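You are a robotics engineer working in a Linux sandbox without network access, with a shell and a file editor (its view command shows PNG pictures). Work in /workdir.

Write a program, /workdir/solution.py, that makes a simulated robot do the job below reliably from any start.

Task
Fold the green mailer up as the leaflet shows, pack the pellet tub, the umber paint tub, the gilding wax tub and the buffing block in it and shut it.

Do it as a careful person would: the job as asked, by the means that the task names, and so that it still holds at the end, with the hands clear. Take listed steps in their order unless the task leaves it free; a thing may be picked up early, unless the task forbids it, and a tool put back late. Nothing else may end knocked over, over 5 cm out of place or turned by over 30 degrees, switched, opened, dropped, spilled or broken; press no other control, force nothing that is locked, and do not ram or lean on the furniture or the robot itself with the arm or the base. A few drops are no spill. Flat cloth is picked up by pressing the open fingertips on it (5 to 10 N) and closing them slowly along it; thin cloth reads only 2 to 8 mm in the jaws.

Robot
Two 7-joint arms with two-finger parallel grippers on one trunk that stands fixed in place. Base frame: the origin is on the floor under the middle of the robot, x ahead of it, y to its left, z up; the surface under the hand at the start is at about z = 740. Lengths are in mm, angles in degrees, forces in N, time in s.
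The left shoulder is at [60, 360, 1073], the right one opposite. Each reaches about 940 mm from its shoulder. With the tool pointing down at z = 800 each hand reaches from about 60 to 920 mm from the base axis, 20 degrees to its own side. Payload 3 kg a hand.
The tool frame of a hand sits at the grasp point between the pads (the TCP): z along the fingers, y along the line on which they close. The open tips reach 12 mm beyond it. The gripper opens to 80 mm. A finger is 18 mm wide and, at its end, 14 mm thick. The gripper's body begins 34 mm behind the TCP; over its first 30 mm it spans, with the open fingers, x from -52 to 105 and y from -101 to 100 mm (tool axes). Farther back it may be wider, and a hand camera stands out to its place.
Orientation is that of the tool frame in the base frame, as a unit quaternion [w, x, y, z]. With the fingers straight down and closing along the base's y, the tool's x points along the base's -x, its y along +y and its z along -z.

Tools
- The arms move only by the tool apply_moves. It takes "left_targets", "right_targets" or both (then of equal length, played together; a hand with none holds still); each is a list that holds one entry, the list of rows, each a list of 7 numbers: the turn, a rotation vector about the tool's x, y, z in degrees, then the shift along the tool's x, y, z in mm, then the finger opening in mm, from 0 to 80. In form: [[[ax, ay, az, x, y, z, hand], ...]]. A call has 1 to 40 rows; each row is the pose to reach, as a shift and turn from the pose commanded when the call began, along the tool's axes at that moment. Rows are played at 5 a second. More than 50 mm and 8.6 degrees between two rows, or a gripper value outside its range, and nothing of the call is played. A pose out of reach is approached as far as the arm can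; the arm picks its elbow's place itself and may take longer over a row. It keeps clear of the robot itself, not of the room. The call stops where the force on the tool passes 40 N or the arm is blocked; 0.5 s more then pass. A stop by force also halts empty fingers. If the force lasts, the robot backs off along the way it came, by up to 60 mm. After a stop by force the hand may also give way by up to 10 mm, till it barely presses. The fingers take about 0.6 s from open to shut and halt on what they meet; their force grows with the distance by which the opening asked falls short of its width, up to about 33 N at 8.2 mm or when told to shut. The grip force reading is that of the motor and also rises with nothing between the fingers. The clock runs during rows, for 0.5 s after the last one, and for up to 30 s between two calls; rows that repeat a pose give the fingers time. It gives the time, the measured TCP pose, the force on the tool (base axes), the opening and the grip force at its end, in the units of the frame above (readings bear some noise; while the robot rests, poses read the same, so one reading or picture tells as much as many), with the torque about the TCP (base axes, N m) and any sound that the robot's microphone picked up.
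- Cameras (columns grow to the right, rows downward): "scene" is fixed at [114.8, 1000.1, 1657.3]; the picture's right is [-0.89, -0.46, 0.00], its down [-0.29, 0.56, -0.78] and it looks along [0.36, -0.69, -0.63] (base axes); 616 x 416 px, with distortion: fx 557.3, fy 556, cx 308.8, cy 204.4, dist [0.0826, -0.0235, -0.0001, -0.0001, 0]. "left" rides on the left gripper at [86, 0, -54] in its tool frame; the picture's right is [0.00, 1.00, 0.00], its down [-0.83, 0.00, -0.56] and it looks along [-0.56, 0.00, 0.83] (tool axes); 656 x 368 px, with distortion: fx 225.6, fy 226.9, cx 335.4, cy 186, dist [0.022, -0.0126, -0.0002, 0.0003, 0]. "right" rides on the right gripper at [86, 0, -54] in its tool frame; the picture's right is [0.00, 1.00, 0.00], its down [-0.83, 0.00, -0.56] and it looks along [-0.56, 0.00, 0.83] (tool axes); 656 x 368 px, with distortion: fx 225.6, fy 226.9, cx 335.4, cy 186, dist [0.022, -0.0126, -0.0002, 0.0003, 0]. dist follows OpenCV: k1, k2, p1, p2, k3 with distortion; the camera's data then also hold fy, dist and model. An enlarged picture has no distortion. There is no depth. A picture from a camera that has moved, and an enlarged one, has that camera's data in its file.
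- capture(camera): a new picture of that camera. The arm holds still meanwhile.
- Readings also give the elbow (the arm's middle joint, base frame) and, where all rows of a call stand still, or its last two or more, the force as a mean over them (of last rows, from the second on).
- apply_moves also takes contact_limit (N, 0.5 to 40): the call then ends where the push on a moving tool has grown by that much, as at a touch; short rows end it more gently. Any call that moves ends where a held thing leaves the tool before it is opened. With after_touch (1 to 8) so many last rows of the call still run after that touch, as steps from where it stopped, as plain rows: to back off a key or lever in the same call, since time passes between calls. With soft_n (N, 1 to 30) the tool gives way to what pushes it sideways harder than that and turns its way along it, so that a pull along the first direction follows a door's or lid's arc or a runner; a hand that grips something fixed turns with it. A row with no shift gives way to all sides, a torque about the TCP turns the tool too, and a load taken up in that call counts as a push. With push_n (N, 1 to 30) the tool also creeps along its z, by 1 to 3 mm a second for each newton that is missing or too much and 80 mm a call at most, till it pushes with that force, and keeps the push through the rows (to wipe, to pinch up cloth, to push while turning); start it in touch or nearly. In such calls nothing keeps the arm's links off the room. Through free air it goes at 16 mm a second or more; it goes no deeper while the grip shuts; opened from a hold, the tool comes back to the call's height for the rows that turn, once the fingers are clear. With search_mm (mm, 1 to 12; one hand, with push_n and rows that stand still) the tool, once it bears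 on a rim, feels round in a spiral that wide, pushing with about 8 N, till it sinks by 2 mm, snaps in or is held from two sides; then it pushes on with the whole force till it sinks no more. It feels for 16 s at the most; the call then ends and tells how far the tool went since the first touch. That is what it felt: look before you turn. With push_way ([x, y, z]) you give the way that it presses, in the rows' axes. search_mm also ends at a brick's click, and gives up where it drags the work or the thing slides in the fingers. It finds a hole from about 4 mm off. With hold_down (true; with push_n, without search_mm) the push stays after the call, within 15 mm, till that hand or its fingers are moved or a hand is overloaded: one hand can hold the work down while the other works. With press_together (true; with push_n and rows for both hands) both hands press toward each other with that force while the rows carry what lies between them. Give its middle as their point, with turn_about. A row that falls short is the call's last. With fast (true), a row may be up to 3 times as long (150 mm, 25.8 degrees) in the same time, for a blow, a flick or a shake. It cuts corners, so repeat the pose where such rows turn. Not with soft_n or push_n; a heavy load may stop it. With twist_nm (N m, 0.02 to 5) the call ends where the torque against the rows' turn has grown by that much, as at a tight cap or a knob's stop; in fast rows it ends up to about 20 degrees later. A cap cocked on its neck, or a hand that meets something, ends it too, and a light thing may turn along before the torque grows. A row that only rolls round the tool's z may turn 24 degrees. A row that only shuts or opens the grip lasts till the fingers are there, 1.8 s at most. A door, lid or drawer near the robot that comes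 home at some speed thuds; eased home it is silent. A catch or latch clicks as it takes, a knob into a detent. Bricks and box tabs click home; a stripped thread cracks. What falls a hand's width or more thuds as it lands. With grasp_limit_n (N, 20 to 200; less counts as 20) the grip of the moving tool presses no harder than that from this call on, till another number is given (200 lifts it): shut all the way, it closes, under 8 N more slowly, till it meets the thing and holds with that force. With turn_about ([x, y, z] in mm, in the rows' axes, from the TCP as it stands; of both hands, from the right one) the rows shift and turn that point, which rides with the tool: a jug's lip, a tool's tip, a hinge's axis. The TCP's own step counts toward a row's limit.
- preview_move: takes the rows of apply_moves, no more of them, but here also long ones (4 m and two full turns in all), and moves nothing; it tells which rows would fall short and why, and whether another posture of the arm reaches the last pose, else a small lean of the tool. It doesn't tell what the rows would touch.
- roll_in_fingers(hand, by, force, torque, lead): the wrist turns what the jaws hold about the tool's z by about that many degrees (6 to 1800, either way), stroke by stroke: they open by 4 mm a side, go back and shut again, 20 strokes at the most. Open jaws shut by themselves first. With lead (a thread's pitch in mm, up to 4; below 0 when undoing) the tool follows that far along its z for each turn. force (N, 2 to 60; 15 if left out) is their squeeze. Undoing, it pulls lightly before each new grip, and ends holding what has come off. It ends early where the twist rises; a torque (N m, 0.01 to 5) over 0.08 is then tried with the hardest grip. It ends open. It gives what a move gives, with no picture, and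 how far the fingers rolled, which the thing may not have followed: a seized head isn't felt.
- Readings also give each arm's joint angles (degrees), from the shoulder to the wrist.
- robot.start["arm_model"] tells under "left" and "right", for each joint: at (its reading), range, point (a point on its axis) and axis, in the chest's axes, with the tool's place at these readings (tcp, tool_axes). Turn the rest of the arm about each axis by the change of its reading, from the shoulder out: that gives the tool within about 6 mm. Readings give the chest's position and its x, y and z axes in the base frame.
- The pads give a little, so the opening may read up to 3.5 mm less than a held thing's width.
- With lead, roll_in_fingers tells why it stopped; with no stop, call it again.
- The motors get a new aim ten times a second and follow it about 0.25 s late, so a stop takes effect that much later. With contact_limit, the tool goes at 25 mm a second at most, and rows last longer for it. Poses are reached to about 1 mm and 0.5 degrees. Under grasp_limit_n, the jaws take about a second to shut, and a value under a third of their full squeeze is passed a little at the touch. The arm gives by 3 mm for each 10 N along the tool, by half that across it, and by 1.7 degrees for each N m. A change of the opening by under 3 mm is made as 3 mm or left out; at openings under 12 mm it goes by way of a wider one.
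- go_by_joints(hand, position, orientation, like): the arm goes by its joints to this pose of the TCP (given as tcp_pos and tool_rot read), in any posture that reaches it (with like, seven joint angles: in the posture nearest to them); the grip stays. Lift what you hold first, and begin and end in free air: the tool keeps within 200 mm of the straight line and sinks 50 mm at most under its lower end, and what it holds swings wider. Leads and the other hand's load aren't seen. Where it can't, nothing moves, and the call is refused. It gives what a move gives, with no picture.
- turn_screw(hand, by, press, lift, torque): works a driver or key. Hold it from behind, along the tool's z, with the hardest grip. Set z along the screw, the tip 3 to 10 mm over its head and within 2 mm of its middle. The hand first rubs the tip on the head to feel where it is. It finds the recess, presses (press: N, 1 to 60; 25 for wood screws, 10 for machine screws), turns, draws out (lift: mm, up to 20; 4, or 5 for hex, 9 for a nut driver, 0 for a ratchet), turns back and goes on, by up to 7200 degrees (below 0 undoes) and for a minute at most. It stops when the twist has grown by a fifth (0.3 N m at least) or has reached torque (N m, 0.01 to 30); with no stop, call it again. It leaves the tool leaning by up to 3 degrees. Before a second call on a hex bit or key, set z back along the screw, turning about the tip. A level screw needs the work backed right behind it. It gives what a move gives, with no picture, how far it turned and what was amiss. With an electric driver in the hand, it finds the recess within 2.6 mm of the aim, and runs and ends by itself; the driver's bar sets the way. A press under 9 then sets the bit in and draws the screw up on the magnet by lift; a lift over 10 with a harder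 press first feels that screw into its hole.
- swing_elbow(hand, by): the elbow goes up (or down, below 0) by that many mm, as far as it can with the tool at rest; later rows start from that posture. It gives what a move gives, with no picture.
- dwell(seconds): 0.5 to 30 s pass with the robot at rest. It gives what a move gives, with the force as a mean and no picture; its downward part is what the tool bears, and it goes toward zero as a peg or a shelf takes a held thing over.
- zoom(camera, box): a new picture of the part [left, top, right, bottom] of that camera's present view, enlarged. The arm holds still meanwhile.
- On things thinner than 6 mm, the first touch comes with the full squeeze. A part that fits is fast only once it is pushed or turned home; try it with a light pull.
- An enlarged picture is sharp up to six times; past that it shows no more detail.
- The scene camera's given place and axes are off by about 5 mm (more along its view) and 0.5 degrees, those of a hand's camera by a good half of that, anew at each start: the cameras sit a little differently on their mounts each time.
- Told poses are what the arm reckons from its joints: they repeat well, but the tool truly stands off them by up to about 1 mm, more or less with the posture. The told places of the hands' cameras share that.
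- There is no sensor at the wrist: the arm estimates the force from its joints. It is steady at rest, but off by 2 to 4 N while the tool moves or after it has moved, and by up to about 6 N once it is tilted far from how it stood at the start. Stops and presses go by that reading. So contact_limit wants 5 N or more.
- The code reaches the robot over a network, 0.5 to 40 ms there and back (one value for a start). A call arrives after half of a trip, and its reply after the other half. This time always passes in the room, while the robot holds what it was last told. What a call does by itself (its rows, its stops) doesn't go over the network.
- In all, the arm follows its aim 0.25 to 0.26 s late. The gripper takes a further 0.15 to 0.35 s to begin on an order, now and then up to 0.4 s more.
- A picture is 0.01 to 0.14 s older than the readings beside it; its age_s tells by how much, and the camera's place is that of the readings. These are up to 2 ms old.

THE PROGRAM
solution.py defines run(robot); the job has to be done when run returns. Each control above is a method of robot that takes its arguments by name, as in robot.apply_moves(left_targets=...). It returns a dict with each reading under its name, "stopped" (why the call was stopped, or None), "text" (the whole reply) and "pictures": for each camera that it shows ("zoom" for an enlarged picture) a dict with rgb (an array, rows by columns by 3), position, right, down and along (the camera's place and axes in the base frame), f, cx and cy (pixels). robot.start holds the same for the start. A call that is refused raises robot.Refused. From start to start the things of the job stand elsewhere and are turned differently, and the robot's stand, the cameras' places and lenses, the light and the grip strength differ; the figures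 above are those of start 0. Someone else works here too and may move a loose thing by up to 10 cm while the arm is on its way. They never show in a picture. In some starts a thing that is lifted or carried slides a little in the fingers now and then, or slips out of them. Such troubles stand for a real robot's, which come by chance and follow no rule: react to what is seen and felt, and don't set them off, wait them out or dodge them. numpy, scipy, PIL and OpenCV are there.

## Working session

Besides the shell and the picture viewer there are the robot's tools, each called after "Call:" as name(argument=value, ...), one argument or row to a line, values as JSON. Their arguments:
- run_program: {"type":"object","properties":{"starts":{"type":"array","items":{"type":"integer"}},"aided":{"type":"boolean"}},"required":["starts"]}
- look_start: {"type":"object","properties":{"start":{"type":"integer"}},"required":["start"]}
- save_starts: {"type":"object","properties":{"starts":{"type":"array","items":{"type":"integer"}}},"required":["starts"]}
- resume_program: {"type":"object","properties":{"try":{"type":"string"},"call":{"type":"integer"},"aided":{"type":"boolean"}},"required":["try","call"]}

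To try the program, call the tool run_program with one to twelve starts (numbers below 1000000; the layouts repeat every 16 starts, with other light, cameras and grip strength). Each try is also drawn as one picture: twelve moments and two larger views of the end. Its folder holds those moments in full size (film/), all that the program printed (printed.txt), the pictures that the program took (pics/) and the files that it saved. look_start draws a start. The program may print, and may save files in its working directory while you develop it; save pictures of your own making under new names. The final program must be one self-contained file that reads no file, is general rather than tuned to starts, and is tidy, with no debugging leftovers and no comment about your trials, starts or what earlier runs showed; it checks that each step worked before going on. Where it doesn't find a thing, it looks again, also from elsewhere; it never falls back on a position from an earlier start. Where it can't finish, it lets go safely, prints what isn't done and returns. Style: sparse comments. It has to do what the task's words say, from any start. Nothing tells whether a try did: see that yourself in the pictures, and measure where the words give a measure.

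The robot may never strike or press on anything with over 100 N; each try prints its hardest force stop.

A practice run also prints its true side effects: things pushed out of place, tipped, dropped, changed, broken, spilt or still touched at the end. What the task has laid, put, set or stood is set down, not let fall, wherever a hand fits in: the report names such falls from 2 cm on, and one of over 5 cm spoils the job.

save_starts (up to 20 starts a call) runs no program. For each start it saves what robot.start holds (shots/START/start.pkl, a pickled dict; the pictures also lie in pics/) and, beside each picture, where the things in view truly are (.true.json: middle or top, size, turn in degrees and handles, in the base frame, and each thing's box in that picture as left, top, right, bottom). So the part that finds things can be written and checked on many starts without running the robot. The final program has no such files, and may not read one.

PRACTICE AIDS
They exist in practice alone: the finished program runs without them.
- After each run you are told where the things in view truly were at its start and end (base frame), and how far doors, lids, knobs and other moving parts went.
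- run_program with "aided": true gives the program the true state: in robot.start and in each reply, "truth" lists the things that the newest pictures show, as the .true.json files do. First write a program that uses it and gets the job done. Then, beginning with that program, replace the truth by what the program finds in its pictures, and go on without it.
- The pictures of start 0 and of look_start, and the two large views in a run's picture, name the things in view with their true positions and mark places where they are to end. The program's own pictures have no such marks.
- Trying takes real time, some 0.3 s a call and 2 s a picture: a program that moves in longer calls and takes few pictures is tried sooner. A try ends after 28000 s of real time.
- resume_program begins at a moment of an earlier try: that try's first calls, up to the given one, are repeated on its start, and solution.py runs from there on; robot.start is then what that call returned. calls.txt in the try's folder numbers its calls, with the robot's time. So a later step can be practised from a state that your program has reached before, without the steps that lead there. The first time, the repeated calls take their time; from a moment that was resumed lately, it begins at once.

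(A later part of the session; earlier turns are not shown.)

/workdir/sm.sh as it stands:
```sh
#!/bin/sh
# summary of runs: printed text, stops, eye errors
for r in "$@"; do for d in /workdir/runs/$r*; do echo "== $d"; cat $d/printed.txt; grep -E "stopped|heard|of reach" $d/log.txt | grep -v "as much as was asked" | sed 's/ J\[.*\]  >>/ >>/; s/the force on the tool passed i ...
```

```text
packing the pellet tub: the pellet tub is not where it was
packing the pellet tub: the pellet tub is not where it was
packing the pellet tub: the pellet tub is not where it was
packing the pellet tub: the pellet tub is not where it was
packing the pellet tub: the pellet tub is not where it was
packing the pellet tub: the pellet tub is not where it was
packing the pellet tub: the pellet tub is not where it was
packing the pellet tub: the pellet tub is not where it was
packing the pellet tub: the pellet tub is not where it was
packing the pellet tub: the pellet tub is not where it was
packing the pellet tub: the pellet tub is not where it was
packing the pellet tub: the pellet tub is not where it was
Not done: packing the pellet tub and the umber paint tub and the gilding wax tub and the buffing block at call 493

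start 10: the program ran to its end; ended at 683 s after 341 calls; force stops 0; side effects: none; picture: runs/080_start10/film.png
truly, at the start (base frame, mm): green mailer middle [539.0, 25.0, 750.0], turned -90.0 degrees; pellet tub middle [699.0, 252.0, 764.0], turned 91.0 degrees; green mailer inside top [543.0, 25.0, 752.0], turned -90.0 degrees; umber paint tub middle [488.0, -322.0, 762.0], turned -80.0 degrees; gilding wax tub middle [721.0, -153.0, 760.0], turned -64.0 degrees; buffing block middle [592.0, -288.0, 760.0], turned 12.0 degrees; green mailer left inner wall middle [539.0, 217.0, 750.0], turned to 0.0 degrees (shut 90.0, open 0.0); green mailer left wall top middle [539.0, 185.0, 750.0], turned to 0.0 degrees (shut 90.0, open 0.0); green mailer left outer wall middle [539.0, 153.0, 750.0], turned to -0.0 degrees (shut 90.0, open 0.0); green mailer left back ear middle [625.0, 146.0, 750.0], turned to 0.0 degrees (shut 90.0, open 0.0); dial thermometer middle [688.0, -505.0, 801.0], turned -90.0 degrees; green mailer left front ear middle [452.0, 146.0, 750.0], turned to -0.0 degrees (shut 90.0, open 0.0); green mailer left lid wing middle [714.0, 133.0, 750.0], turned to 0.0 degrees (shut 90.0, open 0.0); green mailer back wall middle [627.0, 25.0, 750.0], turned to -0.0 degrees (shut 90.0, open 0.0); green mailer right inner wall middle [539.0, -167.0, 750.0], turned to 0.0 degrees (shut 90.0, open 0.0); green mailer front wall middle [451.0, 25.0, 750.0], turned to 0.0 degrees (shut 90.0, open 0.0)
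truly, at the end (base frame, mm): green mailer right wall top middle [525.0, -65.0, 809.0], turned to 81.2 degrees (shut 90.0, open 0.0); green mailer left wall top middle [529.0, 126.0, 809.0], turned to 88.6 degrees (shut 90.0, open 0.0); green mailer right lid wing middle [526.0, -54.0, 785.0], turned to 95.4 degrees (shut 90.0, open 0.0); green mailer left lid wing middle [529.0, 115.0, 785.0], turned to 95.7 degrees (shut 90.0, open 0.0); green mailer right outer wall middle [525.0, -68.0, 780.0], turned to 89.6 degrees (shut 90.0, open 0.0); green mailer left outer wall middle [529.0, 129.0, 780.0], turned to 89.5 degrees (shut 90.0, open 0.0); green mailer right inner wall middle [526.0, -61.0, 781.0], turned to 98.0 degrees (shut 90.0, open 0.0); green mailer left inner wall middle [529.0, 122.0, 780.0], turned to 90.7 degrees (shut 90.0, open 0.0); green mailer lid middle [527.0, 31.0, 806.0], turned to 91.0 degrees (shut 90.0, open 0.0); green mailer front wall middle [468.0, 32.0, 779.0], turned to 89.3 degrees (shut 90.0, open 0.0); green mailer tuck flap middle [471.0, 32.0, 779.0], turned to 88.6 degrees (shut 90.0, open 0.0); green mailer back wall middle [585.0, 30.0, 780.0], turned to 91.2 degrees (shut 90.0, open 0.0)
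truly, parts that move: green mailer left inner wall turns from 90 (shut) to 0 (open) degrees: 0 at the start, 0 to 109.2 on the way, 90.7 at the end; green mailer left wall top turns from 90 (shut) to 0 (open) degrees: 0 at the start, 0 to 99.2 on the way, 88.6 at the end; green mailer left outer wall turns from 90 (shut) to 0 (open) degrees: -0 at the start, -0.2 to 90.4 on the way, 89.5 at the end; green mailer left back ear turns from 90 (shut) to 0 (open) degrees: 0 at the start, -1.2 to 140.4 on the way, 89.5 at the end; green mailer left front ear turns from 90 (shut) to 0 (open) degrees: -0 at the start, -0 to 139.7 on the way, 89.5 at the end; green mailer left lid wing turns from 90 (shut) to 0 (open) degrees: 0 at the start, 0 to 163.1 on the way, 95.7 at the end; green mailer back wall turns from 90 (shut) to 0 (open) degrees: -0 at the start, -0.4 to 91.3 on the way, 91.2 at the end; green mailer right inner wall turns from 90 (shut) to 0 (open) degrees: 0 at the start, 0 to 109.7 on the way, 98 at the end
DONE

start 11: the program ran to its end; ended at 675 s after 333 calls; force stops 1, the hardest at 40 N; side effects: none; picture: runs/080_start11/film.png
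truly, at the start (base frame, mm): green mailer middle [585.0, -20.0, 750.0], turned -90.0 degrees; pellet tub middle [754.0, 204.0, 764.0], turned 32.0 degrees; green mailer inside top [589.0, -20.0, 752.0], turned -90.0 degrees; umber paint tub middle [761.0, -353.0, 762.0], turned -101.0 degrees; gilding wax tub middle [519.0, -380.0, 757.0], turned -85.0 degrees; buffing block middle [613.0, -373.0, 760.0], turned -113.0 degrees; green mailer left back ear middle [671.0, 101.0, 750.0], turned to 0.0 degrees (shut 90.0, open 0.0); green mailer left inner wall middle [584.0, 171.0, 750.0], turned to 0.0 degrees (shut 90.0, open 0.0); green mailer left wall top middle [584.0, 139.0, 750.0], turned to -0.0 degrees (shut 90.0, open 0.0); green mailer left outer wall middle [584.0, 107.0, 750.0], turned to -0.0 degrees (shut 90.0, open 0.0); green mailer left lid wing middle [760.0, 88.0, 750.0], turned to 0.0 degrees (shut 90.0, open 0.0); green mailer left front ear middle [498.0, 100.0, 750.0], turned to -0.0 degrees (shut 90.0, open 0.0); green mailer back wall middle [673.0, -20.0, 750.0], turned to -0.0 degrees (shut 90.0, open 0.0); packing board middle [676.0, -20.0, 744.0], turned -90.0 degrees; green mailer lid middle [759.0, -20.0, 750.0], turned to -0.0 degrees (shut 90.0, open 0.0); dial thermometer middle [738.0, -555.0, 801.0], turned -90.0 degrees
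truly, at the end (base frame, mm): green mailer left wall top middle [527.0, 71.0, 809.0], turned to 81.6 degrees (shut 90.0, open 0.0); green mailer right wall top middle [525.0, -119.0, 809.0], turned to 79.9 degrees (shut 90.0, open 0.0); green mailer left lid wing middle [526.0, 61.0, 787.0], turned to 95.8 degrees (shut 90.0, open 0.0); green mailer right lid wing middle [524.0, -109.0, 787.0], turned to 94.3 degrees (shut 90.0, open 0.0); green mailer left outer wall middle [527.0, 75.0, 780.0], turned to 89.6 degrees (shut 90.0, open 0.0); green mailer left inner wall middle [527.0, 68.0, 781.0], turned to 97.6 degrees (shut 90.0, open 0.0); green mailer right outer wall middle [525.0, -122.0, 780.0], turned to 89.6 degrees (shut 90.0, open 0.0); green mailer right inner wall middle [525.0, -115.0, 781.0], turned to 99.3 degrees (shut 90.0, open 0.0); green mailer lid middle [526.0, -24.0, 808.0], turned to 89.2 degrees (shut 90.0, open 0.0); green mailer tuck flap middle [469.0, -23.0, 782.0], turned to 90.4 degrees (shut 90.0, open 0.0); green mailer front wall middle [466.0, -23.0, 779.0], turned to 89.2 degrees (shut 90.0, open 0.0); green mailer back wall middle [584.0, -25.0, 780.0], turned to 91.2 degrees (shut 90.0, open 0.0)
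truly, parts that move: green mailer left back ear turns from 90 (shut) to 0 (open) degrees: 0 at the start, -1.2 to 135.6 on the way, 89.5 at the end; green mailer left inner wall turns from 90 (shut) to 0 (open) degrees: 0 at the start, 0 to 107.2 on the way, 97.6 at the end; green mailer left wall top turns from 90 (shut) to 0 (open) degrees: -0 at the start, -0 to 99.3 on the way, 81.6 at the end; green mailer left outer wall turns from 90 (shut) to 0 (open) degrees: -0 at the start, -0.3 to 90.4 on the way, 89.6 at the end; green mailer left lid wing turns from 90 (shut) to 0 (open) degrees: 0 at the start, -1.5 to 163.7 on the way, 95.8 at the end; green mailer left front ear turns from 90 (shut) to 0 (open) degrees: -0 at the start, -0 to 142.2 on the way, 89.5 at the end; green mailer back wall turns from 90 (shut) to 0 (open) degrees: -0 at the start, -0.3 to 91.3 on the way, 91.2 at the end; green mailer lid turns from 90 (shut) to 0 (open) degrees: -0 at the start, -3.6 to 89.2 on the way, 89.2 at the end
DONE

start 14: the program ran to its end; ended at 667 s after 326 calls; force stops 0; side effects: none; picture: runs/080_start14/film.png
truly, at the start (base frame, mm): green mailer middle [502.0, 77.0, 750.0], turned -90.0 degrees; pellet tub middle [646.0, 342.0, 764.0], turned 89.0 degrees; green mailer inside top [506.0, 77.0, 752.0], turned -90.0 degrees; umber paint tub middle [468.0, -249.0, 762.0], turned 158.0 degrees; gilding wax tub middle [630.0, -197.0, 760.0], turned 118.0 degrees; buffing block middle [634.0, -282.0, 758.0], turned 13.0 degrees; dial thermometer middle [638.0, -455.0, 801.0], turned -90.0 degrees; green mailer left back ear middle [589.0, 197.0, 750.0], turned to 0.0 degrees (shut 90.0, open 0.0); green mailer left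 wall top middle [502.0, 237.0, 750.0], turned to -0.0 degrees (shut 90.0, open 0.0); green mailer left inner wall middle [502.0, 268.0, 750.0], turned to -0.0 degrees (shut 90.0, open 0.0); green mailer left outer wall middle [502.0, 204.0, 750.0], turned to 0.0 degrees (shut 90.0, open 0.0); green mailer left lid wing middle [678.0, 185.0, 750.0], turned to 0.0 degrees (shut 90.0, open 0.0); green mailer right inner wall middle [501.0, -115.0, 750.0], turned to -0.0 degrees (shut 90.0, open 0.0); filling funnel middle [638.0, -550.0, 808.0], turned -90.0 degrees; green mailer back wall middle [590.0, 76.0, 750.0], turned to -0.0 degrees (shut 90.0, open 0.0); green mailer right wall top middle [501.0, -83.0, 750.0], turned to -0.0 degrees (shut 90.0, open 0.0)
truly, at the end (base frame, mm): green mailer right wall top middle [532.0, -14.0, 809.0], turned to 82.1 degrees (shut 90.0, open 0.0); green mailer left wall top middle [532.0, 176.0, 809.0], turned to 87.7 degrees (shut 90.0, open 0.0); green mailer left lid wing middle [532.0, 166.0, 786.0], turned to 94.1 degrees (shut 90.0, open 0.0); green mailer right lid wing middle [531.0, -4.0, 786.0], turned to 96.1 degrees (shut 90.0, open 0.0); green mailer right outer wall middle [532.0, -18.0, 780.0], turned to 89.6 degrees (shut 90.0, open 0.0); green mailer left outer wall middle [532.0, 179.0, 780.0], turned to 89.5 degrees (shut 90.0, open 0.0); green mailer right inner wall middle [532.0, -11.0, 781.0], turned to 97.1 degrees (shut 90.0, open 0.0); green mailer left inner wall middle [532.0, 172.0, 780.0], turned to 91.6 degrees (shut 90.0, open 0.0); green mailer lid middle [532.0, 81.0, 807.0], turned to 89.9 degrees (shut 90.0, open 0.0); green mailer tuck flap middle [475.0, 81.0, 781.0], turned to 89.7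 degrees (shut 90.0, open 0.0); green mailer front wall middle [472.0, 81.0, 779.0], turned to 89.3 degrees (shut 90.0, open 0.0); green mailer back wall middle [590.0, 81.0, 780.0], turned to 91.1 degrees (shut 90.0, open 0.0); packing board middle [594.0, 77.0, 744.0], turned -90.0 degrees
truly, parts that move: green mailer left back ear turns from 90 (shut) to 0 (open) degrees: 0 at the start, -1.3 to 138.7 on the way, 89.5 at the end; green mailer left wall top turns from 90 (shut) to 0 (open) degrees: -0 at the start, -0 to 99.1 on the way, 87.7 at the end; green mailer left inner wall turns from 90 (shut) to 0 (open) degrees: -0 at the start, -0 to 107.7 on the way, 91.6 at the end; green mailer left outer wall turns from 90 (shut) to 0 (open) degrees: 0 at the start, 0 to 90.4 on the way, 89.5 at the end; green mailer left lid wing turns from 90 (shut) to 0 (open) degrees: 0 at the start, 0 to 159.9 on the way, 94.1 at the end; green mailer right inner wall turns from 90 (shut) to 0 (open) degrees: -0 at the start, -0 to 108.9 on the way, 97.1 at the end; green mailer back wall turns from 90 (shut) to 0 (open) degrees: -0 at the start, -0.4 to 91.3 on the way, 91.1 at the end; green mailer right wall top turns from 90 (shut) to 0 (open) degrees: -0 at the start, -0.1 to 99.4 on the way, 82.1 at the end
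DONE

start 20: the program ran to its end; ended at 715 s after 350 calls; force stops 4, the hardest at 56 N; side effects: none; picture: runs/080_start20/film.png
truly, at the start (base frame, mm): green mailer middle [530.0, 54.0, 750.0], turned -85.0 degrees; pellet tub middle [661.0, 312.0, 764.0], turned -17.0 degrees; green mailer inside top [534.0, 54.0, 752.0], turned -85.0 degrees; umber paint tub middle [527.0, -209.0, 762.0], turned -76.0 degrees; gilding wax tub middle [552.0, -366.0, 751.0], turned -49.0 degrees; buffing block middle [725.0, -234.0, 760.0], turned 176.0 degrees; green mailer right inner wall middle [546.0, -137.0, 750.0], turned to -0.0 degrees (shut 90.0, open 0.0); green mailer right wall top middle [543.0, -106.0, 750.0], turned to -0.0 degrees (shut 90.0, open 0.0); green mailer right front ear middle [454.0, -74.0, 750.0], turned to -0.0 degrees (shut 90.0, open 0.0); green mailer right outer wall middle [541.0, -73.0, 750.0], turned to 0.0 degrees (shut 90.0, open 0.0); green mailer left back ear middle [607.0, 181.0, 750.0], turned to 0.0 degrees (shut 90.0, open 0.0); dial thermometer middle [688.0, -455.0, 801.0], turned -90.0 degrees; green mailer left inner wall middle [515.0, 245.0, 750.0], turned to -0.0 degrees (shut 90.0, open 0.0); green mailer left wall top middle [517.0, 213.0, 750.0], turned to -0.0 degrees (shut 90.0, open 0.0); green mailer left outer wall middle [520.0, 181.0, 750.0], turned to 0.0 degrees (shut 90.0, open 0.0); green mailer left lid wing middle [696.0, 176.0, 750.0], turned to 0.0 degrees (shut 90.0, open 0.0)
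truly, at the end (base frame, mm): green mailer left wall top middle [537.0, 162.0, 809.0], turned to 89.5 degrees (shut 90.0, open 0.0); green mailer right wall top middle [521.0, -27.0, 809.0], turned to 80.8 degrees (shut 90.0, open 0.0); green mailer left lid wing middle [536.0, 152.0, 785.0], turned to 95.3 degrees (shut 90.0, open 0.0); green mailer right lid wing middle [522.0, -18.0, 785.0], turned to 93.8 degrees (shut 90.0, open 0.0); green mailer left outer wall middle [537.0, 166.0, 780.0], turned to 89.5 degrees (shut 90.0, open 0.0); green mailer right outer wall middle [521.0, -31.0, 780.0], turned to 89.6 degrees (shut 90.0, open 0.0); green mailer right inner wall middle [522.0, -24.0, 781.0], turned to 98.4 degrees (shut 90.0, open 0.0); green mailer left inner wall middle [536.0, 159.0, 780.0], turned to 89.8 degrees (shut 90.0, open 0.0); green mailer lid middle [529.0, 68.0, 806.0], turned to 91.0 degrees (shut 90.0, open 0.0); green mailer front wall middle [470.0, 72.0, 779.0], turned to 89.3 degrees (shut 90.0, open 0.0); green mailer tuck flap middle [473.0, 72.0, 779.0], turned to 88.5 degrees (shut 90.0, open 0.0); green mailer back wall middle [587.0, 63.0, 780.0], turned to 91.1 degrees (shut 90.0, open 0.0)
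truly, parts that move: green mailer right inner wall turns from 90 (shut) to 0 (open) degrees: -0 at the start, -0 to 109.3 on the way, 98.4 at the end; green mailer right wall top turns from 90 (shut) to 0 (open) degrees: -0 at the start, -0.1 to 99.3 on the way, 80.8 at the end; green mailer right front ear turns from 90 (shut) to 0 (open) degrees: -0 at the start, -0.1 to 138.9 on the way, 89.5 at the end; green mailer right outer wall turns from 90 (shut) to 0 (open) degrees: 0 at the start, 0 to 90.4 on the way, 89.6 at the end; green mailer left back ear turns from 90 (shut) to 0 (open) degrees: 0 at the start, -1.2 to 138.4 on the way, 89.5 at the end; green mailer left inner wall turns from 90 (shut) to 0 (open) degrees: -0 at the start, -0 to 107.8 on the way, 89.8 at the end; green mailer left wall top turns from 90 (shut) to 0 (open) degrees: -0 at the start, -0 to 99.4 on the way, 89.5 at the end; green mailer left outer wall turns from 90 (shut) to 0 (open) degrees: 0 at the start, -0.6 to 90.4 on the way, 89.5 at the end
raising the left wall: stopped in row 7 (right hand): the force on the tool passed its limit at 45 N (the readings are from after the stop); the commanded pose is now the measured one
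packing the umber paint tub: the umber paint tub slipped out
DONE

start 21: the program ran to its end; ended at 807 s after 402 calls; force stops 1, the hardest at 40 N; side effects: none; picture: runs/080_start21/film.png
truly, at the start (base frame, mm): green mailer middle [683.0, -24.0, 750.0], turned 37.0 degrees; pellet tub middle [664.0, 293.0, 764.0], turned -177.0 degrees; green mailer inside top [681.0, -21.0, 752.0], turned 37.0 degrees; umber paint tub middle [743.0, -279.0, 762.0], turned -91.0 degrees; gilding wax tub middle [693.0, -345.0, 756.0], turned 87.0 degrees; buffing block middle [565.0, -351.0, 756.0], turned 172.0 degrees; green mailer lid middle [578.0, 115.0, 750.0], turned to 0.0 degrees (shut 90.0, open 0.0); green mailer tuck flap middle [528.0, 182.0, 750.0], turned to -0.0 degrees (shut 90.0, open 0.0); green mailer back wall middle [630.0, 47.0, 750.0], turned to -0.0 degrees (shut 90.0, open 0.0); green mailer left lid wing middle [491.0, 51.0, 750.0], turned to 0.0 degrees (shut 90.0, open 0.0); green mailer right lid wing middle [664.0, 182.0, 750.0], turned to 0.0 degrees (shut 90.0, open 0.0); green mailer left back ear middle [534.0, -28.0, 750.0], turned to 0.0 degrees (shut 90.0, open 0.0); green mailer right back ear middle [728.0, 118.0, 750.0], turned to 0.0 degrees (shut 90.0, open 0.0); dial thermometer middle [738.0, -505.0, 801.0], turned -90.0 degrees; packing board middle [687.0, 20.0, 744.0], turned -89.0 degrees; green mailer left front ear middle [639.0, -166.0, 750.0], turned to -0.0 degrees (shut 90.0, open 0.0)
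truly, at the end (base frame, mm): green mailer left wall top middle [547.0, 110.0, 809.0], turned to 87.7 degrees (shut 90.0, open 0.0); green mailer right wall top middle [531.0, -80.0, 809.0], turned to 80.0 degrees (shut 90.0, open 0.0); green mailer left lid wing middle [546.0, 100.0, 785.0], turned to 94.9 degrees (shut 90.0, open 0.0); green mailer left outer wall middle [547.0, 113.0, 780.0], turned to 89.5 degrees (shut 90.0, open 0.0); green mailer right lid wing middle [531.0, -70.0, 785.0], turned to 95.2 degrees (shut 90.0, open 0.0); green mailer left inner wall middle [546.0, 106.0, 780.0], turned to 91.5 degrees (shut 90.0, open 0.0); green mailer right outer wall middle [530.0, -83.0, 780.0], turned to 89.6 degrees (shut 90.0, open 0.0); green mailer right inner wall middle [531.0, -76.0, 781.0], turned to 99.2 degrees (shut 90.0, open 0.0); green mailer lid middle [539.0, 15.0, 806.0], turned to 91.0 degrees (shut 90.0, open 0.0); green mailer front wall middle [479.0, 20.0, 779.0], turned to 89.2 degrees (shut 90.0, open 0.0); green mailer tuck flap middle [482.0, 20.0, 778.0], turned to 88.5 degrees (shut 90.0, open 0.0); green mailer back wall middle [597.0, 10.0, 780.0], turned to 91.2 degrees (shut 90.0, open 0.0)
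truly, parts that move: green mailer lid turns from 90 (shut) to 0 (open) degrees: 0 at the start, -4.1 to 91 on the way, 91 at the end; green mailer tuck flap turns from 90 (shut) to 0 (open) degrees: -0 at the start, -0.3 to 115.4 on the way, 88.5 at the end; green mailer back wall turns from 90 (shut) to 0 (open) degrees: -0 at the start, -0.4 to 91.3 on the way, 91.2 at the end; green mailer left lid wing turns from 90 (shut) to 0 (open) degrees: 0 at the start, 0 to 161.3 on the way, 94.9 at the end; green mailer right lid wing turns from 90 (shut) to 0 (open) degrees: 0 at the start, 0 to 162.5 on the way, 95.2 at the end; green mailer left back ear turns from 90 (shut) to 0 (open) degrees: 0 at the start, -1.2 to 134.9 on the way, 89.5 at the end; green mailer right back ear turns from 90 (shut) to 0 (open) degrees: 0 at the start, -2.5 to 138.1 on the way, 89.5 at the end; green mailer left front ear turns from 90 (shut) to 0 (open) degrees: -0 at the start, -0 to 137.9 on the way, 89.5 at the end
packing the pellet tub: the pellet tub is not where it was
packing the pellet tub: the pellet tub is not where it was
packing the pellet tub: the pellet tub is not where it was
packing the pellet tub: the pellet tub is not where it was
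packing the pellet tub: the pellet tub is not between the fingers
DONE

start 22: the program ran to its end; ended at 671 s after 324 calls; force stops 2, the hardest at 48 N; side effects: none; picture: runs/080_start22/film.png
truly, at the start (base frame, mm): green mailer middle [439.0, -25.0, 750.0], turned -90.0 degrees; pellet tub middle [563.0, 235.0, 764.0], turned -109.0 degrees; green mailer inside top [443.0, -25.0, 752.0], turned -90.0 degrees; umber paint tub middle [391.0, -387.0, 759.0], turned -177.0 degrees; gilding wax tub middle [611.0, -311.0, 760.0], turned -109.0 degrees; buffing block middle [538.0, -353.0, 760.0], turned -58.0 degrees; dial thermometer middle [588.0, -555.0, 801.0], turned -90.0 degrees; green mailer right inner wall middle [439.0, -216.0, 750.0], turned to -0.0 degrees (shut 90.0, open 0.0); green mailer left outer wall middle [438.0, 103.0, 750.0], turned to 0.0 degrees (shut 90.0, open 0.0); green mailer left front ear middle [352.0, 96.0, 750.0], turned to -0.0 degrees (shut 90.0, open 0.0); green mailer front wall middle [351.0, -25.0, 750.0], turned to 0.0 degrees (shut 90.0, open 0.0); green mailer left wall top middle [438.0, 135.0, 750.0], turned to -0.0 degrees (shut 90.0, open 0.0); green mailer right wall top middle [439.0, -185.0, 750.0], turned to -0.0 degrees (shut 90.0, open 0.0); green mailer left back ear middle [525.0, 96.0, 750.0], turned to 0.0 degrees (shut 90.0, open 0.0); green mailer left inner wall middle [438.0, 167.0, 750.0], turned to -0.0 degrees (shut 90.0, open 0.0); green mailer right back ear middle [525.0, -146.0, 750.0], turned to 0.0 degrees (shut 90.0, open 0.0)
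truly, at the end (base frame, mm): green mailer left wall top middle [527.0, 71.0, 809.0], turned to 87.1 degrees (shut 90.0, open 0.0); green mailer right wall top middle [519.0, -119.0, 809.0], turned to 80.2 degrees (shut 90.0, open 0.0); green mailer left lid wing middle [526.0, 61.0, 785.0], turned to 95.5 degrees (shut 90.0, open 0.0); green mailer right lid wing middle [520.0, -109.0, 785.0], turned to 94.8 degrees (shut 90.0, open 0.0); green mailer left outer wall middle [527.0, 75.0, 780.0], turned to 89.5 degrees (shut 90.0, open 0.0); green mailer right outer wall middle [519.0, -122.0, 780.0], turned to 89.6 degrees (shut 90.0, open 0.0); green mailer right inner wall middle [519.0, -115.0, 781.0], turned to 99.0 degrees (shut 90.0, open 0.0); green mailer left inner wall middle [526.0, 68.0, 780.0], turned to 92.1 degrees (shut 90.0, open 0.0); green mailer lid middle [523.0, -24.0, 806.0], turned to 91.2 degrees (shut 90.0, open 0.0); green mailer front wall middle [464.0, -22.0, 779.0], turned to 89.3 degrees (shut 90.0, open 0.0); green mailer back wall middle [581.0, -26.0, 780.0], turned to 91.1 degrees (shut 90.0, open 0.0); packing board middle [530.0, -25.0, 744.0], turned -90.0 degrees
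truly, parts that move: green mailer right inner wall turns from 90 (shut) to 0 (open) degrees: -0 at the start, -0 to 106.5 on the way, 99 at the end; green mailer left outer wall turns from 90 (shut) to 0 (open) degrees: 0 at the start, -0.3 to 90.4 on the way, 89.5 at the end; green mailer left front ear turns from 90 (shut) to 0 (open) degrees: -0 at the start, -0 to 140.1 on the way, 89.5 at the end; green mailer front wall turns from 90 (shut) to 0 (open) degrees: 0 at the start, 0 to 125.8 on the way, 89.3 at the end; green mailer left wall top turns from 90 (shut) to 0 (open) degrees: -0 at the start, -0 to 99.2 on the way, 87.1 at the end; green mailer right wall top turns from 90 (shut) to 0 (open) degrees: -0 at the start, -0.2 to 98.7 on the way, 80.2 at the end; green mailer left back ear turns from 90 (shut) to 0 (open) degrees: 0 at the start, -1.3 to 140.4 on the way, 89.5 at the end; green mailer left inner wall turns from 90 (shut) to 0 (open) degrees: -0 at the start, -0 to 107.5 on the way, 92.1 at the end
raising the front wall: the right hand cannot get there
DONE

start 25: the program ran to its end; ended at 782 s after 370 calls; force stops 0; side effects: none; picture: runs/080_start25/film.png
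truly, at the start (base frame, mm): green mailer middle [547.0, 164.0, 750.0], turned -89.0 degrees; pellet tub middle [699.0, 447.0, 764.0], turned -168.0 degrees; green mailer inside top [551.0, 164.0, 752.0], turned -89.0 degrees; umber paint tub middle [690.0, -82.0, 762.0], turned 137.0 degrees; gilding wax tub middle [480.0, -99.0, 760.0], turned 167.0 degrees; buffing block middle [696.0, -161.0, 760.0], turned -86.0 degrees; green mailer right inner wall middle [552.0, -28.0, 750.0], turned to -0.0 degrees (shut 90.0, open 0.0); green mailer right wall top middle [551.0, 4.0, 750.0], turned to -0.0 degrees (shut 90.0, open 0.0); dial thermometer middle [688.0, -405.0, 801.0], turned -90.0 degrees; green mailer left wall top middle [544.0, 324.0, 750.0], turned to -0.0 degrees (shut 90.0, open 0.0); green mailer right outer wall middle [550.0, 37.0, 750.0], turned to 0.0 degrees (shut 90.0, open 0.0); green mailer left inner wall middle [543.0, 356.0, 750.0], turned to -0.0 degrees (shut 90.0, open 0.0); green mailer left outer wall middle [545.0, 291.0, 750.0], turned to 0.0 degrees (shut 90.0, open 0.0); green mailer left front ear middle [458.0, 283.0, 750.0], turned to -0.0 degrees (shut 90.0, open 0.0); green mailer right back ear middle [637.0, 45.0, 750.0], turned to 0.0 degrees (shut 90.0, open 0.0); green mailer right front ear middle [463.0, 41.0, 750.0], turned to -0.0 degrees (shut 90.0, open 0.0)
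truly, at the end (base frame, mm): green mailer left wall top middle [537.0, 197.0, 809.0], turned to 85.3 degrees (shut 90.0, open 0.0); green mailer right wall top middle [530.0, 6.0, 809.0], turned to 80.8 degrees (shut 90.0, open 0.0); green mailer left lid wing middle [536.0, 186.0, 786.0], turned to 96.1 degrees (shut 90.0, open 0.0); green mailer right lid wing middle [530.0, 17.0, 786.0], turned to 95.7 degrees (shut 90.0, open 0.0); green mailer left outer wall middle [537.0, 200.0, 780.0], turned to 89.5 degrees (shut 90.0, open 0.0); green mailer right outer wall middle [530.0, 3.0, 780.0], turned to 89.6 degrees (shut 90.0, open 0.0); green mailer right inner wall middle [530.0, 10.0, 781.0], turned to 98.4 degrees (shut 90.0, open 0.0); green mailer left inner wall middle [536.0, 193.0, 781.0], turned to 94.0 degrees (shut 90.0, open 0.0); green mailer lid middle [534.0, 101.0, 807.0], turned to 90.0 degrees (shut 90.0, open 0.0); green mailer tuck flap middle [477.0, 103.0, 780.0], turned to 89.6 degrees (shut 90.0, open 0.0); green mailer front wall middle [474.0, 104.0, 779.0], turned to 89.2 degrees (shut 90.0, open 0.0); green mailer back wall middle [592.0, 99.0, 780.0], turned to 91.2 degrees (shut 90.0, open 0.0); packing board middle [639.0, 173.0, 744.0], turned -89.0 degrees
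truly, parts that move: green mailer right inner wall turns from 90 (shut) to 0 (open) degrees: -0 at the start, -0 to 107 on the way, 98.4 at the end; green mailer right wall top turns from 90 (shut) to 0 (open) degrees: -0 at the start, -0.1 to 99.1 on the way, 80.8 at the end; green mailer left wall top turns from 90 (shut) to 0 (open) degrees: -0 at the start, -0 to 98.9 on the way, 85.3 at the end; green mailer right outer wall turns from 90 (shut) to 0 (open) degrees: 0 at the start, 0 to 90.4 on the way, 89.6 at the end; green mailer left inner wall turns from 90 (shut) to 0 (open) degrees: -0 at the start, -0 to 107.8 on the way, 94 at the end; green mailer left outer wall turns from 90 (shut) to 0 (open) degrees: 0 at the start, -0.2 to 90.4 on the way, 89.5 at the end; green mailer left front ear turns from 90 (shut) to 0 (open) degrees: -0 at the start, -0.3 to 139.9 on the way, 89.5 at the end; green mailer right back ear turns from 90 (shut) to 0 (open) degrees: 0 at the start, -2.6 to 140.1 on the way, 89.5 at the end
DONE

start 29: the program ran to its end; ended at 704 s after 339 calls; force stops 0; side effects: none; picture: runs/080_start29/film.png
truly, at the start (base frame, mm): green mailer middle [548.0, 7.0, 750.0], turned 20.0 degrees; pellet tub middle [591.0, 383.0, 764.0], turned 50.0 degrees; green mailer inside top [547.0, 11.0, 752.0], turned 20.0 degrees; umber paint tub middle [357.0, -172.0, 762.0], turned -117.0 degrees; gilding wax tub middle [475.0, -308.0, 757.0], turned -176.0 degrees; buffing block middle [575.0, -260.0, 760.0], turned 99.0 degrees; dial thermometer middle [588.0, -505.0, 801.0], turned -90.0 degrees; green mailer front wall middle [578.0, -76.0, 750.0], turned to 0.0 degrees (shut 90.0, open 0.0); green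 mailer left front ear middle [464.0, -116.0, 750.0], turned to -0.0 degrees (shut 90.0, open 0.0); green mailer lid middle [488.0, 171.0, 750.0], turned to -0.0 degrees (shut 90.0, open 0.0); green mailer right front ear middle [691.0, -33.0, 750.0], turned to -0.0 degrees (shut 90.0, open 0.0); green mailer tuck flap middle [460.0, 248.0, 750.0], turned to -0.0 degrees (shut 90.0, open 0.0); green mailer back wall middle [518.0, 90.0, 750.0], turned to -0.0 degrees (shut 90.0, open 0.0); green mailer right lid wing middle [589.0, 209.0, 750.0], turned to 0.0 degrees (shut 90.0, open 0.0); green mailer left lid wing middle [386.0, 135.0, 750.0], turned to 0.0 degrees (shut 90.0, open 0.0); green mailer right back ear middle [632.0, 130.0, 750.0], turned to 0.0 degrees (shut 90.0, open 0.0)
truly, at the end (base frame, mm): green mailer left wall top middle [532.0, 146.0, 809.0], turned to 88.7 degrees (shut 90.0, open 0.0); green mailer right wall top middle [527.0, -44.0, 809.0], turned to 80.9 degrees (shut 90.0, open 0.0); green mailer left lid wing middle [531.0, 136.0, 785.0], turned to 95.1 degrees (shut 90.0, open 0.0); green mailer right lid wing middle [527.0, -34.0, 785.0], turned to 94.7 degrees (shut 90.0, open 0.0); green mailer left outer wall middle [532.0, 150.0, 780.0], turned to 89.5 degrees (shut 90.0, open 0.0); green mailer right outer wall middle [527.0, -47.0, 780.0], turned to 89.6 degrees (shut 90.0, open 0.0); green mailer right inner wall middle [527.0, -40.0, 781.0], turned to 98.3 degrees (shut 90.0, open 0.0); green mailer left inner wall middle [531.0, 142.0, 780.0], turned to 90.6 degrees (shut 90.0, open 0.0); green mailer lid middle [530.0, 51.0, 806.0], turned to 91.0 degrees (shut 90.0, open 0.0); green mailer front wall middle [470.0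, 53.0, 779.0], turned to 89.3 degrees (shut 90.0, open 0.0); green mailer back wall middle [588.0, 50.0, 780.0], turned to 91.1 degrees (shut 90.0, open 0.0); packing board middle [548.0, 51.0, 744.0], turned -90.0 degrees
truly, parts that move: green mailer front wall turns from 90 (shut) to 0 (open) degrees: 0 at the start, -0.1 to 126.9 on the way, 89.3 at the end; green mailer left front ear turns from 90 (shut) to 0 (open) degrees: -0 at the start, -0 to 141.7 on the way, 89.5 at the end; green mailer lid turns from 90 (shut) to 0 (open) degrees: -0 at the start, -3.7 to 91 on the way, 91 at the end; green mailer right front ear turns from 90 (shut) to 0 (open) degrees: -0 at the start, -0 to 137.5 on the way, 89.5 at the end; green mailer tuck flap turns from 90 (shut) to 0 (open) degrees: -0 at the start, -0.8 to 116.1 on the way, 88.6 at the end; green mailer back wall turns from 90 (shut) to 0 (open) degrees: -0 at the start, -0.3 to 91.3 on the way, 91.1 at the end; green mailer right lid wing turns from 90 (shut) to 0 (open) degrees: 0 at the start, 0 to 161.1 on the way, 94.7 at the end; green mailer left lid wing turns from 90 (shut) to 0 (open) degrees: 0 at the start, 0 to 162.1 on the way, 95.1 at the end
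DONE

start 31: the program ran to its end; ended at 766 s after 387 calls; force stops 0; side effects: none; picture: runs/080_start31/film.png
truly, at the start (base frame, mm): green mailer middle [477.0, 193.0, 750.0], turned -93.0 degrees; pellet tub middle [622.0, 440.0, 764.0], turned 27.0 degrees; green mailer inside top [481.0, 193.0, 752.0], turned -93.0 degrees; umber paint tub middle [434.0, -73.0, 762.0], turned -119.0 degrees; gilding wax tub middle [652.0, -19.0, 760.0], turned 100.0 degrees; buffing block middle [575.0, -89.0, 760.0], turned 89.0 degrees; green mailer left wall top middle [486.0, 352.0, 750.0], turned to -0.0 degrees (shut 90.0, open 0.0); green mailer left inner wall middle [488.0, 384.0, 750.0], turned to -0.0 degrees (shut 90.0, open 0.0); green mailer left outer wall middle [484.0, 320.0, 750.0], turned to 0.0 degrees (shut 90.0, open 0.0); green mailer left front ear middle [398.0, 318.0, 750.0], turned to -0.0 degrees (shut 90.0, open 0.0); green mailer left back ear middle [571.0, 309.0, 750.0], turned to 0.0 degrees (shut 90.0, open 0.0); green mailer right inner wall middle [467.0, 1.0, 750.0], turned to -0.0 degrees (shut 90.0, open 0.0); green mailer right wall top middle [469.0, 33.0, 750.0], turned to -0.0 degrees (shut 90.0, open 0.0); green mailer front wall middle [390.0, 198.0, 750.0], turned to 0.0 degrees (shut 90.0, open 0.0); green mailer right front ear middle [384.0, 77.0, 750.0], turned to -0.0 degrees (shut 90.0, open 0.0); green mailer right outer wall middle [470.0, 66.0, 750.0], turned to 0.0 degrees (shut 90.0, open 0.0)
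truly, at the end (base frame, mm): green mailer right wall top middle [529.0, 8.0, 809.0], turned to 81.4 degrees (shut 90.0, open 0.0); green mailer left wall top middle [545.0, 197.0, 809.0], turned to 82.9 degrees (shut 90.0, open 0.0); green mailer right lid wing middle [529.0, 18.0, 787.0], turned to 96.3 degrees (shut 90.0, open 0.0); green mailer left lid wing middle [544.0, 187.0, 787.0], turned to 95.7 degrees (shut 90.0, open 0.0); green mailer right outer wall middle [529.0, 4.0, 780.0], turned to 89.6 degrees (shut 90.0, open 0.0); green mailer left outer wall middle [546.0, 201.0, 780.0], turned to 89.6 degrees (shut 90.0, open 0.0); green mailer right inner wall middle [530.0, 12.0, 781.0], turned to 97.8 degrees (shut 90.0, open 0.0); green mailer left inner wall middle [545.0, 194.0, 781.0], turned to 96.4 degrees (shut 90.0, open 0.0); green mailer lid middle [538.0, 103.0, 808.0], turned to 89.4 degrees (shut 90.0, open 0.0); green mailer tuck flap middle [481.0, 107.0, 782.0], turned to 90.2 degrees (shut 90.0, open 0.0); green mailer front wall middle [478.0, 108.0, 779.0], turned to 89.2 degrees (shut 90.0, open 0.0); green mailer back wall middle [595.0, 98.0, 780.0], turned to 91.2 degrees (shut 90.0, open 0.0); packing board middle [586.0, 141.0, 744.0], turned -90.0 degrees
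truly, parts that move: green mailer left wall top turns from 90 (shut) to 0 (open) degrees: -0 at the start, -0 to 99.4 on the way, 82.9 at the end; green mailer left inner wall turns from 90 (shut) to 0 (open) degrees: -0 at the start, -0 to 109.1 on the way, 96.4 at the end; green mailer left outer wall turns from 90 (shut) to 0 (open) degrees: 0 at the start, -0.1 to 90.4 on the way, 89.6 at the end; green mailer left front ear turns from 90 (shut) to 0 (open) degrees: -0 at the start, -0 to 138.8 on the way, 89.5 at the end; green mailer left back ear turns from 90 (shut) to 0 (open) degrees: 0 at the start, -1.3 to 140 on the way, 89.5 at the end; green mailer right inner wall turns from 90 (shut) to 0 (open) degrees: -0 at the start, -0 to 107.5 on the way, 97.8 at the end; green mailer right wall top turns from 90 (shut) to 0 (open) degrees: -0 at the start, -0.1 to 99.4 on the way, 81.4 at the end; green mailer front wall turns from 90 (shut) to 0 (open) degrees: 0 at the start, 0 to 127.7 on the way, 89.2 at the end
packing the umber paint tub: the umber paint tub slipped out
DONE
```

```bash
cd /workdir; ./sm.sh 080 | grep -v "click,click$"
```

```text
== /workdir/runs/080_start10
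DONE
== /workdir/runs/080_start11
DONE
78 raise_back_wall:768  stopped in row 5 (right hand): F at 40 N
122 raise_side_wall:814  left hand out of reach: row 9 (row 9: the arm would meet the other arm; short by 3.0 mm and 1.0 degrees)
== /workdir/runs/080_start14
DONE
== /workdir/runs/080_start20
raising the left wall: stopped in row 7 (right hand): the force on the tool passed its limit at 45 N (the readings are from after the stop); the commanded pose is now the measured one
packing the umber paint tub: the umber paint tub slipped out
DONE
153 raise_side_wall:814  stopped in row 6 (right hand): the held thing left the tool
157 raise_side_wall:818  stopped in row 8 (right hand): F at 56 N
158 raise_side_wall:818  stopped in row 7 (right hand): F at 45 N
159 back_out:260  stopped in row 4 (right hand): F at 43 N
160 back_out:260  stopped in row 11 (right hand): F at 50 N
232 pack:1305  stopped in row 5 (right hand): the held thing left the tool
== /workdir/runs/080_start21
packing the pellet tub: the pellet tub is not where it was
packing the pellet tub: the pellet tub is not where it was
packing the pellet tub: the pellet tub is not where it was
packing the pellet tub: the pellet tub is not where it was
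packing the pellet tub: the pellet tub is not between the fingers
DONE
31 drag_blank:700  stopped in row 29 (left hand): F at 40 N
== /workdir/runs/080_start22
raising the front wall: the right hand cannot get there
DONE
59 raise_front_wall:719  right hand out of reach: row 8 (row 8: the arm would meet the other arm; short by 11.0 mm and 4.0 degrees
61 back_out:260  stopped in row 8 (right hand): F at 48 N
62 back_out:260  stopped in row 5 (right hand): F at 42 N
== /workdir/runs/080_start25
DONE
== /workdir/runs/080_start29
DONE
== /workdir/runs/080_start3
DONE
66 raise_back_wall:776  stopped in row 4 (right hand): F at 40 N
177 click_side_wall:891  heard: click,click | stopped in row 10 (left hand): F at 40 N
== /workdir/runs/080_start31
packing the umber paint tub: the umber paint tub slipped out
DONE
247 pack:1305  stopped in row 6 (right hand): the held thing left the tool
== /workdir/runs/080_start7
raising the left wall: stopped in row 7 (right hand): the force on the tool passed its limit at 47 N (the readings are from after the stop); the commanded pose is now the measured one
DONE
158 raise_side_wall:814  stopped in row 5 (right hand): the held thing left the tool
162 raise_side_wall:818  stopped in row 8 (right hand): F at 53 N
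163 raise_side_wall:818  stopped in row 7 (right hand): F at 47 N
164 back_out:260  stopped in row 4 (right hand): F at 47 N
165 back_out:260  stopped in row 11 (right hand): F at 48 N
174 raise_side_wall:814  right hand out of reach: row 9 (row 9: the arm would meet the other arm; short by 4.0 mm and 1.0 degrees)
== /workdir/runs/080_start8
packing the pellet tub: the pellet tub is not where it was
packing the pellet tub: the pellet tub is not where it was
packing the pellet tub: the pellet tub is not where it was
packing the pellet tub: the pellet tub is not where it was
packing the pellet tub: the pellet tub is not where it was
packing the pellet tub: the pellet tub is not where it was
packing the pellet tub: the pellet tub is not where it was
packing the pellet tub: the pellet tub is not where it was
packing the pellet tub: the pellet tub is not where it was
packing the pellet tub: the pellet tub is not where it was
packing the pellet tub: the pellet tub is not where it was
packing the pellet tub: the pellet tub is not where it was
Not done: packing the pellet tub and the umber paint tub and the gilding wax tub and the buffing block at call 493
206 click_side_wall:891  heard: click,click | stopped in row 10 (left hand): F at 40 N
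```

```bash
cd /workdir; cat dev2/dat.py dev2/vt.py; grep -n "THINGS\|pick" runs/080_start8/log.txt | sed -n '18,30p' | cut -c1-150; grep -n "THINGS\|pick" runs/080_start21/log.txt | sed -n '1,40p' | grep -A1 "pick:1135" | cut -c1-150 | head -24; for r in 20 31; do grep -B2 -A1 "pack.*held thing" runs/080_start$r/log.txt | cut -c1-130; done
```

```text
import pickle,numpy as np,cv2,glob
def data(r):
    D=pickle.load(open(glob.glob(f'/workdir/runs/{r}*')[0]+'/data.pkl','rb'))
    for d in D: d['pic']=dict(d['pic'],rgb=cv2.imdecode(d['pic']['rgb'],1))
    return D
def sheet(ims,cols,out,s=1):
    ims=[cv2.resize(i,None,fx=s,fy=s,interpolation=cv2.INTER_AREA if s<1 else cv2.INTER_CUBIC) for i in ims]
    h,w=max(i.shape[0] for i in ims),max(i.shape[1] for i in ims)
    ims=[cv2.copyMakeBorder(i,0,h-i.shape[0],0,w-i.shape[1],0) for i in ims]
    ims+=[np.zeros_like(ims[0])]*(-len(ims)%cols)
    cv2.imwrite('/workdir/pics/'+out,np.vstack([np.hstack(ims[k:k+cols]) for k in range(0,len(ims),cols)])[:,:,::-1])
import sys,time; sys.path.insert(0,'/workdir/dev2')
from dat import *
exec(open('/workdir/dev2/a_geo.py').read()); exec(open('/workdir/dev2/c_eyes.py').read())
np.set_printoptions(precision=1,suppress=True,linewidth=170)
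MOUNT=pose((86,0,-54),np.c_[(0,1,0),(-.828,0,-.561),(-.561,0,.828)])
def mkview(d,e=None):
    p=d['pic']; side=LEFT if d['cam']=='left' else RIGHT
    hand=pose(p['position'],np.c_[p['right'],p['down'],p['along']])@np.linalg.inv(MOUNT)
    v=View(p,side,hand,56 if d['tag']=='hover' else 80); v.rgb=cv2.undistort(p['rgb'],v.lens,np.array(p['dist']))
    if e: v.mount(e.mounts[side])
    return v
def draw(v,state,s=2):
    im=v.rgb.copy(); im[np.isnan(v.greenness)]//=2; im=cv2.resize(im,None,fx=s,fy=s,interpolation=cv2.INTER_CUBIC)
    px=(v.project(placed(panel_poses(state),CORNER_PANEL,CORNERS))+.5)*s-.5
    for P in np.split(px,np.flatnonzero(np.diff(CORNER_PANEL))+1): cv2.polylines(im,[np.int32(P*16)],True,(255,0,0),1,cv2.LINE_AA,4)
    c=px.mean(0).astype(int); x0=max(0,c[0]-160*s); y0=max(0,min(c[1]-130*s,108*s))
    return im[y0:y0+260*s,x0:x0+320*s]
def start(D):
    e=Eyes(None,None); V=[mkview(d) for d in D[:6]]
    ok=e.find_blank(V[:2]); e.calibrate(V); ok=e.find_board(V) and ok; return e,V,ok
def err(e,T):
    m=T['green mailer']; return np.array([e.state['x']-m['centre'][0],e.state['y']-m['centre'][1],wrap(e.state['angle']-m['yaw']-90)])
RUNS=('065_start9','067_start6','067_start1','069_start5','069_start13','070_start15','070_start4','070_start12','067_start5','065_start1')
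34:43 THINGS buf 0.93 [-0.6,0.2,0.1]
35:44 pick:1143 M[79,33,1] y-11 r[168,-240,47]F[-2,0,0]w56
36:45 pick:1144 M[79,33,1] y-11 r[168,-241,12]F[0,0,0]w56
37:46 pick:1146 M[79,33,1] y-11 r[168,-241,12]F[0,-1,0]w35
38:47 pick:1150 M[79,33,1] y-11 buf[167,-241,24] r[168,-241,25]F[-1,-1,0]w35
44:54 THINGS pel 0.92 [0.2,-1.9,0.1] buf 0.89 [-6.5,-1.6,0.1] wax 0.87 [-4.6,0.7,1.3]
46:57 THINGS pai 0.94 [-1.3,1.3,0.1]
195:217 THINGS pel 0.93 [0.2,-1.5,0.5] buf 0.88 [-5.8,-1.5,0.5] wax 0.87 [-4.1,0.4,1.7]
197:220 THINGS pai 0.94 [-0.6,1.3,0.5]
200:224 pick:1135 M[1,1,0] y0 BW=89 l[225,233,110]F[0,0,1]w73
201:225 THINGS 
208:233 THINGS 
212:239 THINGS pel 0.89 [0.5,-2.3,0.5] buf 0.88 [-5.6,-1.1,0.5] wax 0.87 [-4.1,0.7,1.8]
166:183 pick:1135 M[0,1,0] y1 l[126,287,110]F[-1,0,2]w73
167:184 THINGS 
--
181:202 pick:1135 M[0,0,0] y1 l[124,287,110]F[0,-1,1]w73
182:203 THINGS 
--
196:221 pick:1135 M[0,1,0] y1 l[126,288,111]F[-1,0,1]w73
197:222 THINGS 
--
211:240 pick:1135 M[0,0,0] y1 l[124,287,110]F[-1,-1,1]w73
212:241 THINGS 
--
226:259 pick:1135 M[0,1,0] y1 l[124,288,111]F[-1,-1,3]w73
227:260 THINGS pel 0.76 [2.5,2.3,0.6]
--
245:282 pick:1135 M[0,1,0] y1 l[68,295,110]F[-1,-1,1]w73
246:283 THINGS pel 0.96 [1.7,1.6,0.6]
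--
261:299 pick:1135 M[0,1,0] y0 r[230,-281,110]F[1,1,-2]w57
262:300 THINGS pai 0.94 [2.3,-0.8,0.6]
--
277:316 pick:1135 M[-1,1,0] y0 r[178,-353,109]F[-1,1,-2]w57
230 pick:1146 M[0,0,1] y0 r[70,-277,12]F[0,1,1]w37
231 pick:1150 M[0,0,1] y0 pai[66,-276,27] r[70,-277,27]F[0,0,-2]w37
232 pack:1305 M[0,0,1] y0 pai[66,-303,13] r[17,-291,59]F[0,1,1]w16  >> stopped in row 5 (right hand): the held thing left the tool
233 back_out:264 M[0,0,1] y0 l[-142,175,329]F[-2,-1,-1]w80 r[17,-291,59]F[0,1,1]w40
245 pick:1146 M[0,0,1] y-0 r[-83,-257,12]F[0,0,1]w36
246 pick:1150 M[0,0,1] y-0 pai[-86,-257,27] r[-83,-257,26]F[0,-1,-1]w36
247 pack:1305 M[0,0,1] y-0 pai[-55,-291,13] r[-29,-271,66]F[-2,-2,0]w0  >> stopped in row 6 (right hand): the held thing left the 
248 back_out:264 M[0,0,1] y-0 l[-131,179,330]F[0,0,0]w80 r[-29,-271,66]F[-1,-2,1]w40
```

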